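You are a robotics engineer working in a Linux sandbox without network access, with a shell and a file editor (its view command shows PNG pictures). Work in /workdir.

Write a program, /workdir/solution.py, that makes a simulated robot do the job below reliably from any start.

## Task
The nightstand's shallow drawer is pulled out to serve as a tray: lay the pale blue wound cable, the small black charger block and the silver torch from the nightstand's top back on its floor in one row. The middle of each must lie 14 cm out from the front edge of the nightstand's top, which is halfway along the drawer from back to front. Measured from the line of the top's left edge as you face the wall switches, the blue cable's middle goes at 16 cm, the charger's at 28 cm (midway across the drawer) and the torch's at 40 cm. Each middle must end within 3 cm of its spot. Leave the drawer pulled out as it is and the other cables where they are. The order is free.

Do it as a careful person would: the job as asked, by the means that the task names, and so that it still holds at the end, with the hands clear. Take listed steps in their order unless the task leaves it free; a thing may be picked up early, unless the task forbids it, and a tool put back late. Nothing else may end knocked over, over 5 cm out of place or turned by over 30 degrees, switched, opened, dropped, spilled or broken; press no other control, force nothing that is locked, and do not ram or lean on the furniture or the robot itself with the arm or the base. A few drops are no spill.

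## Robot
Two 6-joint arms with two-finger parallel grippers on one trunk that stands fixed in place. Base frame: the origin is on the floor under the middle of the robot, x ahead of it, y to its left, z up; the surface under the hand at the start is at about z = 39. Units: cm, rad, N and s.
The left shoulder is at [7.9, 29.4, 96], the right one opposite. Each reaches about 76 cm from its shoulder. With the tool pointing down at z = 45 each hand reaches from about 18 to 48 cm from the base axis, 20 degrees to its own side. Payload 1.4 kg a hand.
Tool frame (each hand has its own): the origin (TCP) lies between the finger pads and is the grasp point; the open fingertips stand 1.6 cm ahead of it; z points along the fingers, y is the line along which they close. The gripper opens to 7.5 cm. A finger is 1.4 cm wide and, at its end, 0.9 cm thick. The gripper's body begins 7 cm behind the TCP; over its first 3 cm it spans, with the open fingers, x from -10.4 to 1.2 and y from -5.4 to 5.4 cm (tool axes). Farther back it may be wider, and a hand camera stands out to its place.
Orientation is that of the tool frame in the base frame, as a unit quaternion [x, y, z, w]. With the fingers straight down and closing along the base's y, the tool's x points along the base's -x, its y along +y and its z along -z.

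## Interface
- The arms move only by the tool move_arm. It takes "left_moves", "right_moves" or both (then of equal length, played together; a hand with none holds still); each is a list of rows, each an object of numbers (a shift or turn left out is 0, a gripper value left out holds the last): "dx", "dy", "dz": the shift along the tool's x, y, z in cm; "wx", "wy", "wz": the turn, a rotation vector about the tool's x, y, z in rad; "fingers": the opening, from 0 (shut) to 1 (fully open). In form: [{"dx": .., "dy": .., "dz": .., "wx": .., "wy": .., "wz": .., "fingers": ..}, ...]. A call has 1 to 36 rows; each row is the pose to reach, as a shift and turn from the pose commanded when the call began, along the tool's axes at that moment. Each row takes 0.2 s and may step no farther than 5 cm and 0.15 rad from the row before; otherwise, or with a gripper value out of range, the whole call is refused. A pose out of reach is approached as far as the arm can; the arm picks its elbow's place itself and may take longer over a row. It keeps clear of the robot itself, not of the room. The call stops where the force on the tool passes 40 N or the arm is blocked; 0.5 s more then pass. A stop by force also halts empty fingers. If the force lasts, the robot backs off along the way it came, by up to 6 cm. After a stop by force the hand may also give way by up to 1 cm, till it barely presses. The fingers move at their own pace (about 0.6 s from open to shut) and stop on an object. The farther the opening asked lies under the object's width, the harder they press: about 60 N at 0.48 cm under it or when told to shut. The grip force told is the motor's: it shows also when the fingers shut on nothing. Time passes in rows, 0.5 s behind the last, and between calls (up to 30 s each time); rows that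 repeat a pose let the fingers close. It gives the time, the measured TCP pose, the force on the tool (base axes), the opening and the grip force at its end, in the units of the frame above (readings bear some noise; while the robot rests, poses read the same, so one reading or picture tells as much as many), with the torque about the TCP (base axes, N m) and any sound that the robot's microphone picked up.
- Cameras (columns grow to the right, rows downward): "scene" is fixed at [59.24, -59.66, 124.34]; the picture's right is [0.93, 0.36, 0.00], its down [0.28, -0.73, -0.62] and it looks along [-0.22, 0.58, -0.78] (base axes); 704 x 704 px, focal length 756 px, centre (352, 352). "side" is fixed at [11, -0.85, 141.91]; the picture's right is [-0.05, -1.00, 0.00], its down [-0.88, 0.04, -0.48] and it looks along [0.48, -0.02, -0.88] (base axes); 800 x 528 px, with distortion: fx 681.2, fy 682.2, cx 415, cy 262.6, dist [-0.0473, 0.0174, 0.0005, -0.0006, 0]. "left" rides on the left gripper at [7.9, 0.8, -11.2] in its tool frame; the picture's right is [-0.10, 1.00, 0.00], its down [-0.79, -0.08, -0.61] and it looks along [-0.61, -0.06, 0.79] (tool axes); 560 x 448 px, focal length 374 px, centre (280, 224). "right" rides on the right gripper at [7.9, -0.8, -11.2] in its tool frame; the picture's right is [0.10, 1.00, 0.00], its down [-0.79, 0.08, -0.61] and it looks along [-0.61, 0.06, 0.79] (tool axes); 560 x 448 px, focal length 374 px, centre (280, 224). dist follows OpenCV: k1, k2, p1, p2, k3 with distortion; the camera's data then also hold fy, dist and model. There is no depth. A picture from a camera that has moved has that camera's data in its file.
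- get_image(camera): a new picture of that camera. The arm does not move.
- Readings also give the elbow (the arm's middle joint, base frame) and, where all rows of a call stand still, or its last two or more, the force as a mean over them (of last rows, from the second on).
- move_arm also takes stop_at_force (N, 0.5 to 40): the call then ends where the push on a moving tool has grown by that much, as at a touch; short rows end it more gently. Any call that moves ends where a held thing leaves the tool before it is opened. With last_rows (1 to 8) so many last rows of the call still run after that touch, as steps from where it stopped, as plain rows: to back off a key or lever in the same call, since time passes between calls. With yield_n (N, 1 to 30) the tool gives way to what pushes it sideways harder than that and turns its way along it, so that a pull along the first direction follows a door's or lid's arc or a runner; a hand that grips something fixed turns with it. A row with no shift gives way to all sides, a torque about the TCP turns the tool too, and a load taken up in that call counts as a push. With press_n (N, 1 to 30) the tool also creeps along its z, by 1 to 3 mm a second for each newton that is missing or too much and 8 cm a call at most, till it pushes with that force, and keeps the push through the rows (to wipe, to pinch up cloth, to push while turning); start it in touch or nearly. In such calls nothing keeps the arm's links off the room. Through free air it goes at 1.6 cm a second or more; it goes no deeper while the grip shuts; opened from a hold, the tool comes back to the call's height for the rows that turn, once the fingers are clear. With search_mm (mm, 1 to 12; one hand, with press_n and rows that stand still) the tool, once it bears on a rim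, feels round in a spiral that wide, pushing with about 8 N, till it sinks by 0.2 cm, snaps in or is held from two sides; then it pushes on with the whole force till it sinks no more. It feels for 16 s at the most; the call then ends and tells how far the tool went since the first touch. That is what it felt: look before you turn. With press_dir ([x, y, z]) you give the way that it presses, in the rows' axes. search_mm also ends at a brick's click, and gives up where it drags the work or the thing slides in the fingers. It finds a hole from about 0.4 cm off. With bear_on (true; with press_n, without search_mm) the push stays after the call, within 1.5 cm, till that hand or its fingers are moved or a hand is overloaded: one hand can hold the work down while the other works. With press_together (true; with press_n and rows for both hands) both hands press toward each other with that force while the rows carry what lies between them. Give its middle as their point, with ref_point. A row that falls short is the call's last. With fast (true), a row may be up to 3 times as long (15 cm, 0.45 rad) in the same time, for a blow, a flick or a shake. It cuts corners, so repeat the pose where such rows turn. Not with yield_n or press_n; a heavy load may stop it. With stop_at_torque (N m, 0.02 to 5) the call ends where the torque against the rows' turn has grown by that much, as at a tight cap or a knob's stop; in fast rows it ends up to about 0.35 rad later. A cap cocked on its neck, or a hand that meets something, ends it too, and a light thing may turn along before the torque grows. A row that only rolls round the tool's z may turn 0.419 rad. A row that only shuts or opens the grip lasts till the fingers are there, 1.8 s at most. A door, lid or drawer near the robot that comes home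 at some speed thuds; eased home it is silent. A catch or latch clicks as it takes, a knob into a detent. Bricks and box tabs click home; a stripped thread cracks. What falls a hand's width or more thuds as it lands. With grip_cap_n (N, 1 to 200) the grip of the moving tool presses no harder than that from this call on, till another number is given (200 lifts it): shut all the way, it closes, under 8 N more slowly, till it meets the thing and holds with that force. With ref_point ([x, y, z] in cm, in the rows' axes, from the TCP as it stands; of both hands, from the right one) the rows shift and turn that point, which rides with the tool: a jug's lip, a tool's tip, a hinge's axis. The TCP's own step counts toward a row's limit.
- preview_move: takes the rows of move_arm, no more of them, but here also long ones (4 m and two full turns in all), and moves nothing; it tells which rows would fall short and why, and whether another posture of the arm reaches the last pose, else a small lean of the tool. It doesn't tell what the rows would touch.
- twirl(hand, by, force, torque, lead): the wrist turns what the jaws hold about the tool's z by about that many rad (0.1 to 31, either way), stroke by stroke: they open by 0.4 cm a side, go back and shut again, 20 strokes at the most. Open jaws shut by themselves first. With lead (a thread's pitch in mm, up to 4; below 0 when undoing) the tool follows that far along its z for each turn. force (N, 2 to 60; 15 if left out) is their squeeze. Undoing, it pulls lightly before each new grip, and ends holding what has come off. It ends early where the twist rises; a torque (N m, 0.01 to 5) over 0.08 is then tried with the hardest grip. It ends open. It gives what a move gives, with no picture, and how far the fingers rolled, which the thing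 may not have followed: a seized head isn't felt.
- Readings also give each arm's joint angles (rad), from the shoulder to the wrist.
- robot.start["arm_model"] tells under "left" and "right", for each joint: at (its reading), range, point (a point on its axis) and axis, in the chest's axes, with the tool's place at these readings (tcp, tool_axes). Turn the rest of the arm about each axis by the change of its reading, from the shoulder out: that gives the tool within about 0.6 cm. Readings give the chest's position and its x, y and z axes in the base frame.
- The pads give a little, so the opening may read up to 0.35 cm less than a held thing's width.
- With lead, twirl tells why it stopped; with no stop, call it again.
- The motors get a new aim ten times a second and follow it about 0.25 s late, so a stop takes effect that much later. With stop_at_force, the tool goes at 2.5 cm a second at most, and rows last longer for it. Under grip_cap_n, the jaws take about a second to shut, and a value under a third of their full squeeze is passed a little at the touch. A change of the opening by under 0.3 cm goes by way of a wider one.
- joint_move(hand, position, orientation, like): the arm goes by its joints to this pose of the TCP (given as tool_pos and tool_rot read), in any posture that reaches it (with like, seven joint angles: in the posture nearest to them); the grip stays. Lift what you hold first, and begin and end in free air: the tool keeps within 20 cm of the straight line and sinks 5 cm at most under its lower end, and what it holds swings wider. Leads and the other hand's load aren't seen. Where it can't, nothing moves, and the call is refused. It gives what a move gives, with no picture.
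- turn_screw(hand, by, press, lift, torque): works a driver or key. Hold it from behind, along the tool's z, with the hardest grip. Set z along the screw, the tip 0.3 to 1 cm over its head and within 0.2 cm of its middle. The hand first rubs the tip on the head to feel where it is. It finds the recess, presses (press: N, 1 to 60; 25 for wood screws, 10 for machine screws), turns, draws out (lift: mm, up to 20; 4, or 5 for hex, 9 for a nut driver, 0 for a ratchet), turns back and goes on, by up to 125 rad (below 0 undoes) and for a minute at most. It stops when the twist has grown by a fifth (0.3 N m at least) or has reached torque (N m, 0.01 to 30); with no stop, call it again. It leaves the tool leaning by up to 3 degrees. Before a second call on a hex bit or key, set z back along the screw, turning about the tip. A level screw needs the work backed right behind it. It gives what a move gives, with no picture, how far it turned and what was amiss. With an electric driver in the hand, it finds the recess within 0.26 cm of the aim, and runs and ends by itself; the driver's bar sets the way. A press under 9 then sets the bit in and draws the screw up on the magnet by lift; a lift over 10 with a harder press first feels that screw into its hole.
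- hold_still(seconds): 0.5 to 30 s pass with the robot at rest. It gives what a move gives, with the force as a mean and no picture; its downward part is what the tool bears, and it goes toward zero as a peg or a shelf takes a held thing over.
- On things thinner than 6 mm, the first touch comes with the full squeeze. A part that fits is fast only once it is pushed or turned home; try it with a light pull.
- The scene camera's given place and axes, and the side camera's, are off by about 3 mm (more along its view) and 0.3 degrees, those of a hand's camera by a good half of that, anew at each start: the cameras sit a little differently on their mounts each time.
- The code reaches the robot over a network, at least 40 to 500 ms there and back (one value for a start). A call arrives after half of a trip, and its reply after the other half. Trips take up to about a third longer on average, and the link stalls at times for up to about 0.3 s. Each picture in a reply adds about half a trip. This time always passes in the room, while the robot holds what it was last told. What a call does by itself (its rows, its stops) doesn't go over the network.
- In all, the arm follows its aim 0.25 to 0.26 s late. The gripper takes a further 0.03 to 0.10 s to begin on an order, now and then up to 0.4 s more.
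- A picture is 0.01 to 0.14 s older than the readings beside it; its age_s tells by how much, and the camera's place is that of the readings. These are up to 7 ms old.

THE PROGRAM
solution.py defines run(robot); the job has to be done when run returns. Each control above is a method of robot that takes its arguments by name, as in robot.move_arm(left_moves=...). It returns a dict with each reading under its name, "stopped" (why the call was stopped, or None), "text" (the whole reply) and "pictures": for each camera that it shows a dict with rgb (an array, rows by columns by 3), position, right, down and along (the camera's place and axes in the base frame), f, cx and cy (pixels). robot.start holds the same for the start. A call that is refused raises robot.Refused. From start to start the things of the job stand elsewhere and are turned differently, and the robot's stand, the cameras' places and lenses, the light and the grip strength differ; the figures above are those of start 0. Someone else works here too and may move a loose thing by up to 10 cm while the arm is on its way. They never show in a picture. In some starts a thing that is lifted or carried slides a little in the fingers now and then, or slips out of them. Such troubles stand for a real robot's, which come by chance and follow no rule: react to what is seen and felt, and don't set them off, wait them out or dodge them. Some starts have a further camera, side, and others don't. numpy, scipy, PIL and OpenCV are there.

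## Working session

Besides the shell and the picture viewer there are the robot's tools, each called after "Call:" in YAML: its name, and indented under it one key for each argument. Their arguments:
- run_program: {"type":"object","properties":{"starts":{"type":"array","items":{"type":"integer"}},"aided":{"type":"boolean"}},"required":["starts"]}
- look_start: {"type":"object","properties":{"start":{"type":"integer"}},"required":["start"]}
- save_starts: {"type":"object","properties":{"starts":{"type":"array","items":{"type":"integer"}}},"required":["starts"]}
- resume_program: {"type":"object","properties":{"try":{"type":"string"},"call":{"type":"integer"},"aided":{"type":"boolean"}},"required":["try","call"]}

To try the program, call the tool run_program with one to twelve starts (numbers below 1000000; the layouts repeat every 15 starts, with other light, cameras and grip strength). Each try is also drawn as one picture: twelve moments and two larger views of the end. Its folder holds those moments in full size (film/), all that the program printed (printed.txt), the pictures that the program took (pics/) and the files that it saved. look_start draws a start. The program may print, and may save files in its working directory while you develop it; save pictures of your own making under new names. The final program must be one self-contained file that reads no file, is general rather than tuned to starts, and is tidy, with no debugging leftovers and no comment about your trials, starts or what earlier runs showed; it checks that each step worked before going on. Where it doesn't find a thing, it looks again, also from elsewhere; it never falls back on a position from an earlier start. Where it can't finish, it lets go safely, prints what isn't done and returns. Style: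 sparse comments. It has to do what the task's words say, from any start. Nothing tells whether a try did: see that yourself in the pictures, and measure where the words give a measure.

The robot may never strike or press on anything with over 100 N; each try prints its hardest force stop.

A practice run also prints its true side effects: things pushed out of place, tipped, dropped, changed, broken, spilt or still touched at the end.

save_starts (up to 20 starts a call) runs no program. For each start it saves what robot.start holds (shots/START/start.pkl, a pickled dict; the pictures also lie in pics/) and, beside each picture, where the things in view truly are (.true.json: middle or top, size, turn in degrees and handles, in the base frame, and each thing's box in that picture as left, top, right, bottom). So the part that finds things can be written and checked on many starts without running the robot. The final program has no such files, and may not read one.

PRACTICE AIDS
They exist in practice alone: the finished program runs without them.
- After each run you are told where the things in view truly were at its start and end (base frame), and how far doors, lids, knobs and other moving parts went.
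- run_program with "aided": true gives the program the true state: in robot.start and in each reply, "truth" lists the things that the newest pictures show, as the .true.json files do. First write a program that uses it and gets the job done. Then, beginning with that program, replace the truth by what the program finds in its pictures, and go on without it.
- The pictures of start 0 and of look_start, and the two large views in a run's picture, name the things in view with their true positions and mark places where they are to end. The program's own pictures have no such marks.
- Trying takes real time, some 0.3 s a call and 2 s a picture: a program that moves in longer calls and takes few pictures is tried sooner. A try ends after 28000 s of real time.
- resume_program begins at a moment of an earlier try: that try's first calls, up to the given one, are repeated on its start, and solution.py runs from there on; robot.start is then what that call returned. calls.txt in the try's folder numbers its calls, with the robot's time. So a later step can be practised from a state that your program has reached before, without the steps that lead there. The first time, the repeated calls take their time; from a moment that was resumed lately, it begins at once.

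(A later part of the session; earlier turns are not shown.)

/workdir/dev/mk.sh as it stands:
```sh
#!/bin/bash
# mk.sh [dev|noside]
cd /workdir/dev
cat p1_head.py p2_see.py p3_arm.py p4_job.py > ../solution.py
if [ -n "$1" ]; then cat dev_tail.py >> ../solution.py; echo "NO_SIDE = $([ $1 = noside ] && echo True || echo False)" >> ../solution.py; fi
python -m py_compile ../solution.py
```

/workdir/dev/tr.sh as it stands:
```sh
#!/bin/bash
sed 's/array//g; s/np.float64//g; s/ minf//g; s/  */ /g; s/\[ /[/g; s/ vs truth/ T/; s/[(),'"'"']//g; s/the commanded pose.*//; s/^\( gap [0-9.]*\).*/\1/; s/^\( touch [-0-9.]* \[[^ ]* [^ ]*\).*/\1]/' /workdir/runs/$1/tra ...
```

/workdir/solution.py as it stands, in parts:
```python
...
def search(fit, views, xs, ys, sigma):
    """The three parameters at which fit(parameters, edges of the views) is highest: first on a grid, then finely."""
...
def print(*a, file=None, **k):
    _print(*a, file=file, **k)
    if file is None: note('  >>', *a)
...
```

Call:
run_program:
  starts: [50015,50017,50020,50022,50024]
  aided: true

```text
start 50015: the program ran to its end; ended at 387 s after 240 calls; force stops 0; side effects: none; picture: runs/053_start50015/film.png
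truly, at the start (base frame, cm): charger middle [51.7, 12.0, 53.1], turned -90.0 degrees; nightstand drawer top [33.0, 5.0, 39.0], turned -90.0 degrees; torch middle [65.4, -19.4, 54.2], turned 0.0 degrees; wound cable middle [53.7, 20.5, 52.9], turned -78.0 degrees; small plug middle [56.8, 5.4, 52.3], turned 123.0 degrees; wound cable middle [55.4, -2.1, 53.4], turned -139.0 degrees; nightstand drawer middle [35.0, 5.0, 41.9], slid to 30.0 (shut 0.0, open 30.0); wide plug middle [68.3, -8.2, 52.4], turned -171.0 degrees; wound cable middle [41.8, -12.9, 40.1], turned -90.0 degrees
truly, at the end (base frame, cm): charger middle [32.8, 6.3, 40.1], turned -124.0 degrees; nightstand drawer top [33.0, 5.0, 39.0], turned -90.0 degrees; torch middle [34.2, -5.8, 41.2], turned 29.0 degrees; wound cable middle [33.4, 17.0, 39.9], turned -63.0 degrees; handset cord middle [7.2, -58.3, 55.9]; hash key middle [27.3, -62.8, 58.5], slid to -0.0 (shut 0.0, open 0.2); zero key middle [27.3, -60.6, 58.5], slid to -0.0 (shut 0.0, open 0.2); star key middle [27.3, -58.4, 58.5], slid to -0.0 (shut 0.0, open 0.2); nine key middle [29.7, -62.8, 58.5], slid to -0.0 (shut 0.0, open 0.2); eight key middle [29.7, -60.6, 58.5], slid to -0.0 (shut 0.0, open 0.2); seven key middle [29.7, -58.4, 58.5], slid to -0.0 (shut 0.0, open 0.2); handset middle [31.4, -52.7, 60.6], turned -90.0 degrees; six key middle [32.1, -62.8, 58.5], slid to -0.0 (shut 0.0, open 0.2); five key middle [32.1, -60.6, 58.5], slid to -0.0 (shut 0.0, open 0.2); four key middle [32.1, -58.4, 58.5], slid to -0.0 (shut 0.0, open 0.2); telephone middle [31.5, -57.5, 57.1], turned -90.0 degrees
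truly, parts that move: nightstand drawer slides from 0 (shut) to 300 (open) mm: 300 at the start, 300 to 300 on the way, 300 at the end; hash key slides from 0 (shut) to 2 (open) mm: -0 at the start, -0 to -0 on the way, -0 at the end; zero key slides from 0 (shut) to 2 (open) mm: -0 at the start, -0 to -0 on the way, -0 at the end; star key slides from 0 (shut) to 2 (open) mm: -0 at the start, -0 to -0 on the way, -0 at the end; nine key slides from 0 (shut) to 2 (open) mm: -0 at the start, -0 to -0 on the way, -0 at the end; eight key slides from 0 (shut) to 2 (open) mm: -0 at the start, -0 to -0 on the way, -0 at the end; seven key slides from 0 (shut) to 2 (open) mm: -0 at the start, -0 to -0 on the way, -0 at the end; six key slides from 0 (shut) to 2 (open) mm: -0 at the start, -0 to -0 on the way, -0 at the end
Done: the torch lies 1.6 cm from its spot.
Done: the cable lies 0.5 cm from its spot.
Done: the charger lies 1.6 cm from its spot.

start 50017: the program ran to its end; ended at 422 s after 243 calls; force stops 0; side effects: none; picture: runs/053_start50017/film.png
truly, at the start (base frame, cm): charger middle [56.7, 7.0, 53.1], turned -90.0 degrees; nightstand drawer top [38.0, 0.1, 39.0], turned -90.0 degrees; torch middle [66.8, -22.0, 54.2], turned 0.0 degrees; wound cable middle [58.0, 15.2, 52.9], turned 128.0 degrees; wound cable middle [60.4, -7.1, 53.4], turned -139.0 degrees; small plug middle [61.8, 0.4, 52.3], turned 123.0 degrees; wound cable middle [46.8, -17.9, 40.1], turned -90.0 degrees; nightstand drawer middle [40.0, 0.1, 41.9], slid to 30.0 (shut 0.0, open 30.0); wide plug middle [73.3, -13.2, 52.4], turned -171.0 degrees; nightstand drawer ring middle [20.8, 0.1, 43.5], turned to 0.0 degrees (shut 0.0, open 100.0)
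truly, at the end (base frame, cm): charger middle [37.6, 0.3, 40.1], turned -141.0 degrees; nightstand drawer top [38.0, 0.1, 39.0], turned -90.0 degrees; torch middle [38.9, -10.8, 41.2], turned 28.0 degrees; wound cable middle [38.1, 12.5, 39.9], turned -124.0 degrees; handset cord middle [12.2, -63.3, 55.9]; star key middle [32.3, -63.4, 58.5], slid to -0.0 (shut 0.0, open 0.2); zero key middle [32.3, -65.6, 58.5], slid to -0.0 (shut 0.0, open 0.2); hash key middle [32.3, -67.8, 58.5], slid to -0.0 (shut 0.0, open 0.2); seven key middle [34.7, -63.4, 58.5], slid to -0.0 (shut 0.0, open 0.2); eight key middle [34.7, -65.6, 58.5], slid to -0.0 (shut 0.0, open 0.2); handset middle [36.4, -57.7, 60.6], turned -90.0 degrees; nine key middle [34.7, -67.8, 58.5], slid to -0.0 (shut 0.0, open 0.2); four key middle [37.1, -63.4, 58.5], slid to -0.0 (shut 0.0, open 0.2)
truly, parts that move: nightstand drawer slides from 0 (shut) to 300 (open) mm: 300 at the start, 299.9 to 300 on the way, 299.9 at the end; nightstand drawer ring turns from 0 (shut) to 100 (open) degrees: 0 at the start, 0 to 0 on the way, 0 at the end; star key slides from 0 (shut) to 2 (open) mm: -0 at the start, -0 to -0 on the way, -0 at the end; zero key slides from 0 (shut) to 2 (open) mm: -0 at the start, -0 to -0 on the way, -0 at the end; hash key slides from 0 (shut) to 2 (open) mm: -0 at the start, -0 to -0 on the way, -0 at the end; seven key slides from 0 (shut) to 2 (open) mm: -0 at the start, -0 to -0 on the way, -0 at the end; eight key slides from 0 (shut) to 2 (open) mm: -0 at the start, -0 to -0 on the way, -0 at the end; nine key slides from 0 (shut) to 2 (open) mm: -0 at the start, -0 to -0 on the way, -0 at the end
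The left arm was stopped: stopped in row 4 (left hand): the held thing left the tool; the commanded pose is now the measured one
Done: the torch lies 1.6 cm from its spot.
Done: the cable lies 0.7 cm from its spot.
Done: the charger lies 0.8 cm from its spot.

start 50020: the program ran to its end; ended at 391 s after 243 calls; force stops 0; side effects: none; picture: runs/053_start50020/film.png
truly, at the start (base frame, cm): charger middle [56.7, 7.0, 53.1], turned -90.0 degrees; nightstand drawer top [38.0, 0.0, 39.0], turned -90.0 degrees; torch middle [69.7, -26.1, 54.2], turned 0.0 degrees; wound cable middle [57.4, 19.6, 52.9], turned -10.0 degrees; wound cable middle [60.4, -7.1, 53.4], turned -139.0 degrees; small plug middle [61.8, 0.3, 52.3], turned 123.0 degrees; wound cable middle [46.8, -17.9, 40.1], turned -90.0 degrees; handset middle [36.4, -57.7, 60.6], turned -90.0 degrees; nightstand drawer middle [40.0, 0.0, 41.9], slid to 30.0 (shut 0.0, open 30.0); wide plug middle [73.3, -13.2, 52.4], turned -171.0 degrees
truly, at the end (base frame, cm): charger middle [38.2, 0.6, 40.1], turned -141.0 degrees; nightstand drawer top [38.5, 0.0, 39.0], turned -90.0 degrees; torch middle [39.2, -11.3, 41.2], turned 27.0 degrees; wound cable middle [38.3, 12.2, 39.9], turned 46.0 degrees; handset cord middle [12.2, -63.3, 55.9]; star key middle [32.3, -63.4, 58.5], slid to -0.0 (shut 0.0, open 0.2); zero key middle [32.3, -65.6, 58.5], slid to -0.0 (shut 0.0, open 0.2); hash key middle [32.3, -67.8, 58.5], slid to -0.0 (shut 0.0, open 0.2); seven key middle [34.7, -63.4, 58.5], slid to -0.0 (shut 0.0, open 0.2); eight key middle [34.7, -65.6, 58.5], slid to -0.0 (shut 0.0, open 0.2); nine key middle [34.7, -67.8, 58.5], slid to -0.0 (shut 0.0, open 0.2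); handset middle [36.4, -57.7, 60.6], turned -90.0 degrees; four key middle [37.1, -63.4, 58.5], slid to -0.0 (shut 0.0, open 0.2); five key middle [37.1, -65.6, 58.5], slid to -0.0 (shut 0.0, open 0.2); six key middle [37.1, -67.8, 58.5], slid to -0.0 (shut 0.0, open 0.2)
truly, parts that move: nightstand drawer slides from 0 (shut) to 300 (open) mm: 300 at the start, 295.1 to 300 on the way, 295.1 at the end; star key slides from 0 (shut) to 2 (open) mm: -0 at the start, -0 to -0 on the way, -0 at the end; zero key slides from 0 (shut) to 2 (open) mm: -0 at the start, -0 to -0 on the way, -0 at the end; hash key slides from 0 (shut) to 2 (open) mm: -0 at the start, -0 to -0 on the way, -0 at the end; seven key slides from 0 (shut) to 2 (open) mm: -0 at the start, -0 to -0 on the way, -0 at the end; eight key slides from 0 (shut) to 2 (open) mm: -0 at the start, -0 to -0 on the way, -0 at the end; nine key slides from 0 (shut) to 2 (open) mm: -0 at the start, -0 to -0 on the way, -0 at the end; four key slides from 0 (shut) to 2 (open) mm: -0 at the start, -0 to -0 on the way, -0 at the end
Done: the torch lies 1.2 cm from its spot.
Done: the cable lies 0.3 cm from its spot.
Done: the charger lies 0.4 cm from its spot.

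start 50022: the program ran to its end; ended at 744 s after 394 calls; force stops 0; side effects: none; picture: runs/053_start50022/film.png
truly, at the start (base frame, cm): charger middle [56.7, 12.0, 53.1], turned -90.0 degrees; nightstand drawer top [38.0, 5.1, 39.0], turned -90.0 degrees; torch middle [67.6, -17.1, 54.2], turned 0.0 degrees; wound cable middle [58.6, 22.3, 52.9], turned 85.0 degrees; wound cable middle [60.4, -2.1, 53.4], turned -139.0 degrees; wound cable middle [46.8, -12.9, 40.1], turned -90.0 degrees; nightstand drawer middle [40.0, 5.1, 41.9], slid to 30.0 (shut 0.0, open 30.0); small plug middle [61.8, 5.4, 52.3], turned 123.0 degrees; nightstand drawer ring middle [20.8, 5.1, 43.5], turned to 0.0 degrees (shut 0.0, open 100.0); wide plug middle [73.3, -8.2, 52.4], turned -171.0 degrees; handset middle [36.4, -52.7, 60.6], turned -90.0 degrees
truly, at the end (base frame, cm): charger middle [37.9, 5.9, 40.1], turned -137.0 degrees; nightstand drawer top [38.0, 5.1, 39.0], turned -90.0 degrees; torch middle [38.1, -5.5, 41.1], turned 39.0 degrees; wound cable middle [37.3, 17.0, 39.9], turned -97.0 degrees; handset cord middle [12.2, -58.3, 55.9]; hash key middle [32.3, -62.8, 58.5], slid to -0.0 (shut 0.0, open 0.2); zero key middle [32.3, -60.6, 58.5], slid to -0.0 (shut 0.0, open 0.2); star key middle [32.3, -58.4, 58.5], slid to -0.0 (shut 0.0, open 0.2); nine key middle [34.7, -62.8, 58.5], slid to -0.0 (shut 0.0, open 0.2); eight key middle [34.7, -60.6, 58.5], slid to -0.0 (shut 0.0, open 0.2); seven key middle [34.7, -58.4, 58.5], slid to -0.0 (shut 0.0, open 0.2)
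truly, parts that move: nightstand drawer slides from 0 (shut) to 300 (open) mm: 300 at the start, 299.8 to 300 on the way, 299.8 at the end; nightstand drawer ring turns from 0 (shut) to 100 (open) degrees: 0 at the start, 0 to 0 on the way, 0 at the end; hash key slides from 0 (shut) to 2 (open) mm: -0 at the start, -0 to -0 on the way, -0 at the end; zero key slides from 0 (shut) to 2 (open) mm: -0 at the start, -0 to -0 on the way, -0 at the end; star key slides from 0 (shut) to 2 (open) mm: -0 at the start, -0 to -0 on the way, -0 at the end; nine key slides from 0 (shut) to 2 (open) mm: -0 at the start, -0 to -0 on the way, -0 at the end; eight key slides from 0 (shut) to 2 (open) mm: -0 at the start, -0 to -0 on the way, -0 at the end; seven key slides from 0 (shut) to 2 (open) mm: -0 at the start, -0 to -0 on the way, -0 at the end
The right arm was stopped: stopped in row 10 (right hand): the held thing left the tool; the commanded pose is now the measured one
The left arm was stopped: stopped in row 4 (left hand): the held thing left the tool; the commanded pose is now the measured one
The fingers got no firm hold of the cable.
The left arm was stopped: stopped in row 7 (left hand): the held thing left the tool; the commanded pose is now the measured one
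The cable does not lie as the survey showed.
Done: the torch lies 1.0 cm from its spot.
Done: the cable lies 0.9 cm from its spot.
Done: the charger lies 0.8 cm from its spot.

start 50024: the program ran to its end; ended at 513 s after 251 calls; force stops 0; side effects: none; picture: runs/053_start50024/film.png
truly, at the start (base frame, cm): charger middle [61.7, 7.0, 53.1], turned -90.0 degrees; nightstand drawer top [43.0, 0.0, 39.0], turned -90.0 degrees; torch middle [67.7, -22.6, 54.2], turned 0.0 degrees; wound cable middle [60.5, 15.8, 52.9], turned -83.0 degrees; wound cable middle [65.4, -7.1, 53.4], turned -139.0 degrees; nightstand drawer middle [45.0, 0.0, 41.9], slid to 30.0 (shut 0.0, open 30.0); wound cable middle [51.8, -17.9, 40.1], turned -90.0 degrees; small plug middle [66.8, 0.3, 52.3], turned 123.0 degrees
truly, at the end (base frame, cm): charger middle [43.5, 0.0, 40.1], turned -154.0 degrees; nightstand drawer top [43.0, 0.0, 39.0], turned -90.0 degrees; torch middle [42.4, -11.6, 41.2], turned 23.0 degrees; wound cable middle [42.9, 13.0, 39.9], turned 28.0 degrees; handset cord middle [17.2, -63.3, 55.9]; star key middle [37.3, -63.4, 58.5], slid to -0.0 (shut 0.0, open 0.2); zero key middle [37.3, -65.6, 58.5], slid to -0.0 (shut 0.0, open 0.2)
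truly, parts that move: nightstand drawer slides from 0 (shut) to 300 (open) mm: 300 at the start, 299.9 to 300 on the way, 300 at the end; star key slides from 0 (shut) to 2 (open) mm: -0 at the start, -0 to -0 on the way, -0 at the end; zero key slides from 0 (shut) to 2 (open) mm: -0 at the start, -0 to -0 on the way, -0 at the end; hash key slides from 0 (shut) to 2 (open) mm: -0 at the start, -0 to -0 on the way, -0 at the end; night light switch turns from -4 (shut) to 4 (open) degrees: -4.5 at the start, -4.5 to -4.5 on the way, -4.5 at the end; window bed lamp switch turns from -4 (shut) to 4 (open) degrees: -4.5 at the start, -4.5 to -4.5 on the way, -4.5 at the end; wall bed lamp switch turns from -4 (shut) to 4 (open) degrees: -4.5 at the start, -4.5 to -4.5 on the way, -4.5 at the end; one key slides from 0 (shut) to 2 (open) mm: -0 at the start, -0 to -0 on the way, -0 at the end
The torch does not lie as the survey showed.
Done: the torch lies 0.6 cm from its spot.
Done: the cable lies 1.1 cm from its spot.
Done: the charger lies 0.6 cm from its spot.
```

```bash
cd /workdir/dev; ./tr.sh 053_start50020 | cut -c1-330; grep "touch\|gap" /workdir/runs/053_start50020/trace.txt; ./tr.sh 041_start50020 | grep -o "D \[.*"
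```

```text
#5 surveyT torch [70.2 -25.4]1 e0.9/1 cable [57.7 20.4]-16 e0.8/-6 charg [57. 7.5]-2 e0.6/-2 D [38.0 0.0 39.0]
 plan torch r [67.  -25.5 54.2 0.8 48.  7. ] 6.6 [37.  -5.5 41.2 50.8] 18
 plan cable l [56.5 21.1 54.3 -15.6 20.  4. ] 7.4 [37.4 12.3 41.3 44.4] 2
 plan charger l [55.3 7.6 54.  -1.9 28.  0. ] 6.8 [37.5 2.3 41.  -51.9] 3 #6 sight [-0.5 -1. ] 2 0.8 T [0.1 -0.3] 2; #7 sight [-0.2 0.1] 1 0.6 T [-0.1 -0.3] 3; touch -0.89 [0.4 -0.1]; gap 2.9; carry 2.9 z 54; carry 2.9 z 58; carry 2.9 z 61; carry 2.9 z 44; touch -0.21 [0. -0.]; gap 6.57;
#12 surveyT torch [39.5 -4.6]50 m6.5 e0.7/1 cable [57.7 20.3]-14 e0.8/-4 charg [56.9 7.6]-1 e0.6/-1 D [38.5 0.0 39.0]
 plan torch r [37.6 -6.8 40.9 49.6 8.  0. ] 6.6 [36.5 -12.4 40.9 29.6] 6
 plan cable l [56.4 21.  54.3 -13.7 20.  4. ] 7.4 [37.4 12.3 41.3 46.3] 2
 plan charger l [55.2 7.6 54.  -0.8 28.  0. ] 6.8 [37.  3.1 41.  -60.8] 6 #13 sight [1.1 0.4] 5 -0.5 T [1.8 0.6] 5; #14 sight [-0.  0.2] 0 -0.4 T [1.8 0.8] 6; touch 0.05 [0.2 0.2]; gap 2.87; carry 2.87 z 44; carry 2.87 z 46; touch 0.01 [0.2 0.1]; gap 6.54;
#19 surveyT torch [39.3 -10.9]28 m1.0 e0.5/1 cable [57.6 20.3]-15 e0.7/-5 charg [56.8 7.6]-1 e0.6/-1 D [38.5 0.0 39.0]
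 plan cable l [56.4 21.  54.3 -15.2 20.  4. ] 7.4 [37.4 12.3 41.3 44.8] 2
 plan charger l [55.2 7.6 54.  -1.1 28.  0. ] 6.8 [37.5 2.3 41.  -51.1] 3 #20 sight [-0.7 -0.2] 5 -0.2 T [-0.7 0.4] -1; #21 sight [0.2 -0.1] 0 -0.4 T [-0.5 0.3] 0; touch -0.77 [0.2 -0.1]; gap 2.81; carry 2.81 z 56; carry 2.81 z 60; carry 2.81 z 61; carry 2.81 z 45; touch -0.26 [-0.1 0.]; gap 7.38;
#26 surveyT torch [39.5 -10.8]27 m1.2 e0.6/0 cable [38.4 12.8]45 m0.3 e0.6/-1 charg [56.9 7.6]0 e0.6/0 D [38.5 0.0 39.0]
 plan charger l [55.3 7.6 54.  0.3 28.  0. ] 6.8 [37.4 2.2 41.  -49.7] 3 #27 sight [-0.  -0.2] 0 -0.7 T [0.2 0.4] 0; #28 sight [0.3 -0.1] 0 -0.9 T [0.5 0.3] 0; touch -0.67 [0.1 0.]; gap 3.51; carry 3.51 z 56; carry 3.51 z 60; carry 3.51 z 60; carry 3.51 z 45; touch -0.65 [-0.1 -0.1]; gap 6.78;
#33 surveyT torch [39.5 -10.8]27 m1.2 e0.6/0 cable [38.4 12.8]44 m0.3 e0.6/-2 charg [38.4 1.4]-51 m0.4 e0.9/0 D [38.5 0.0 39.0]
 >> Done: the torch lies 1.2 cm from its spot.
 >> Done: the cable lies 0.3 cm from its spot.
 >> Done: the charger lies 0.4 cm from its spot.

  touch -0.89 [ 0.4 -0.1 -0.8 -0.6  1.3  0.5]
  gap 2.9 [ 0.5  0.2  0.7 -0.7  0.8  1.4]
  touch -0.21 [ 0.  -0.  -0.2 -1.1 -1.6  0.5]
  gap 6.57 [-0.6 -0.4 -0.5 -0.3 -0.9  0.6]
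  touch 0.05 [ 0.2  0.2  0.1  0.   1.1 -0.4]
  gap 2.87 [ 0.1  0.   0.2 -0.   0.1 -0.1]
  touch 0.01 [ 0.2  0.1  0.   0.1 -0.2  0.1]
  gap 6.54 [-0.6 -0.3 -0.5  0.  -0.9  0.1]
  touch -0.77 [ 0.2 -0.1 -0.7 -0.2  0.7 -0.2]
  gap 2.81 [0.4 0.  0.5 0.  0.5 0.1]
  touch -0.26 [-0.1  0.  -0.2  0.2  0.1 -0.6]
  gap 7.38 [-0.5  0.3 -0.5 -0.3 -0.2  0.8]
  touch -0.67 [ 0.1  0.  -0.6  0.2  0.6 -0.3]
  gap 3.51 [ 0.2  0.2  0.2 -0.1  0.6  0.5]
  touch -0.65 [-0.1 -0.1 -0.6  0.2  0.5  0.2]
  gap 6.78 [-0.3  0.3 -0.4  0.2 -0.6 -0.1]
D [38.0 0.0 39.0]
D [38.4 0.0 39.0]
D [38.4 0.0 39.0]
D [38.4 0.0 39.0]
D [38.4 0.0 39.0]
D [38.4 0.0 39.0]
```

```bash
cd /workdir/dev; mkdir -p old/v4; cp p?_*.py old/v4/; ./mk.sh; cd ..; wc -l solution.py; md5sum solution.py; awk 'length>120{print FNR}' solution.py; python -m pyflakes solution.py 2>&1 | head; python - <<'EOF'
import ast,re
s=open('/workdir/solution.py').read(); t=ast.parse(s)
names=set()
for n in ast.walk(t):
    if isinstance(n,(ast.FunctionDef,ast.ClassDef)): names.add(n.name)
for n in t.body:
    if isinstance(n,ast.Assign):
        for x in ast.walk(n.targets[0]):
            if isinstance(x,ast.Name): names.add(x.id)
print('unused:',[n for n in names if len(re.findall(r'\b'+n+r'\b',s))<2])
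print([l.strip() for l in s.split('\n') if re.search(r'open\(|truth|pickle|trial|debug|start \d',l)])
EOF
grep -n "#" solution.py | cut -c1-170
```

```text
1014 solution.py
0f562aeff216d7bd2344fbe8c74e1e17  solution.py
python3.13: No module named pyflakes
unused: ['run']
[]
10:# Lengths are in cm, angles in degrees.
11:# Nightstand frame: origin under the middle of the top's front edge, x to the wall, y to the left.
15:WHOLE_FLOOR = (-28.2, 6.0, -23.55, 23.55)  # with the part under the top
21:          ((43.0, 99.0, -99.0, 99.0), 199.0),   # wall
22:          ((-99.0, 43.0, 31.0, 99.0), 59.0),    # left bed
23:          ((-99.0, 43.0, -99.0, -38.0), 58.0),  # right bed
24:          ((-2.0, 43.0, 34.0, 99.0), 90.0), ((0.0, 43.0, -99.0, -42.0), 105.0)]  # pillows
29:GOOD_ENOUGH, SURELY_WITHIN = 1.7, 2.5  # of the 3 cm allowed, the rest is left for errors of sight
36:SHOULDER_STOP = 1.99  # rad; the sagging arm meets its stop before the reading does
38:TRUNK_FRONT = 22.0  # the forearm stays ahead of this
41:PAD_AHEAD = 0.4  # the wedge-shaped fingers bear this far ahead of the TCP
45:AHEAD, ASIDE = -20, 100  # bearings from the arm's axis, outward: over the drawer, and out of the cameras' sight
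46:HOVER, CLOSE, LOW_CARRY = 6.0, 2.6, 5.0  # heights over the grasp
47:TOUCH_LAG = 1.1  # the joints' friction alone holds the hand less far above its aim
100:# Convex parts of each thing, about its middle, with x along its length.
108:# Ways to hold each thing: the point gripped, the hand's turn from the thing's x, the width there, a cost.
120:DIP = {"torch": 0, "cable": 4, "charger": 0}  # a lean that keeps a finger from riding over the cable's low plug
121:GRIP_FORCE = {"torch": 200, "cable": 20, "charger": 200}  # N
122:LONGEST_LEVER = 5.0  # gripped farther from its middle, a thing is drawn along instead of lifted
123:CROWDING_COST = {TOP_Z: 8, FLOOR_Z: 22}  # in the drawer, what crowds the hand is mostly wood that does not yield
126:DRAG_PRESS = 1.2  # how far the soft arm aims below the thing's back
129:# A tool pose is (x, y, z, heading, tilt, lean): fingers down, then leaned about the heading,
130:# tilted toward it, and closing across it.
158:    lowest = np.interp(inward, (49, 55, 63), (-0.46, -0.28, -0.16))  # the upper arm has to clear the trunk
245:        centres[..., 2] += balls[:, 2] > 0  # the fingertips are meant to come down to the surface
274:    held: Frame  # how the thing lies once the fingers have squared it
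505:            mirrored = redness / max(np.median(redness[wooden]), 0.5)  # from near, the torch's flanks mirror the wood
655:        if place.z == TOP_Z:  # at the top's edge, only the flank that stands out past the wood tells head from tail
734:            self.note(self.robot.hold_still(seconds=1.0))  # the fingers may still be closing
861:        self.laid = dict.fromkeys(FROM_LEFT, False)  # set down by the hand, rather than dropped or slid
907:        trust = (0.5, 1.0) if name == "torch" else (1.0, 1.0)  # seen end on, the torch's length tells little
929:        # A large offset or a poor match may mean that the thing was moved, so it calls for a second survey.
937:        # The arm's own error, as seen at the grasp, turns with it round its axis.
973:        # The hand leaves on the level in any case, as it may be under the top.
```

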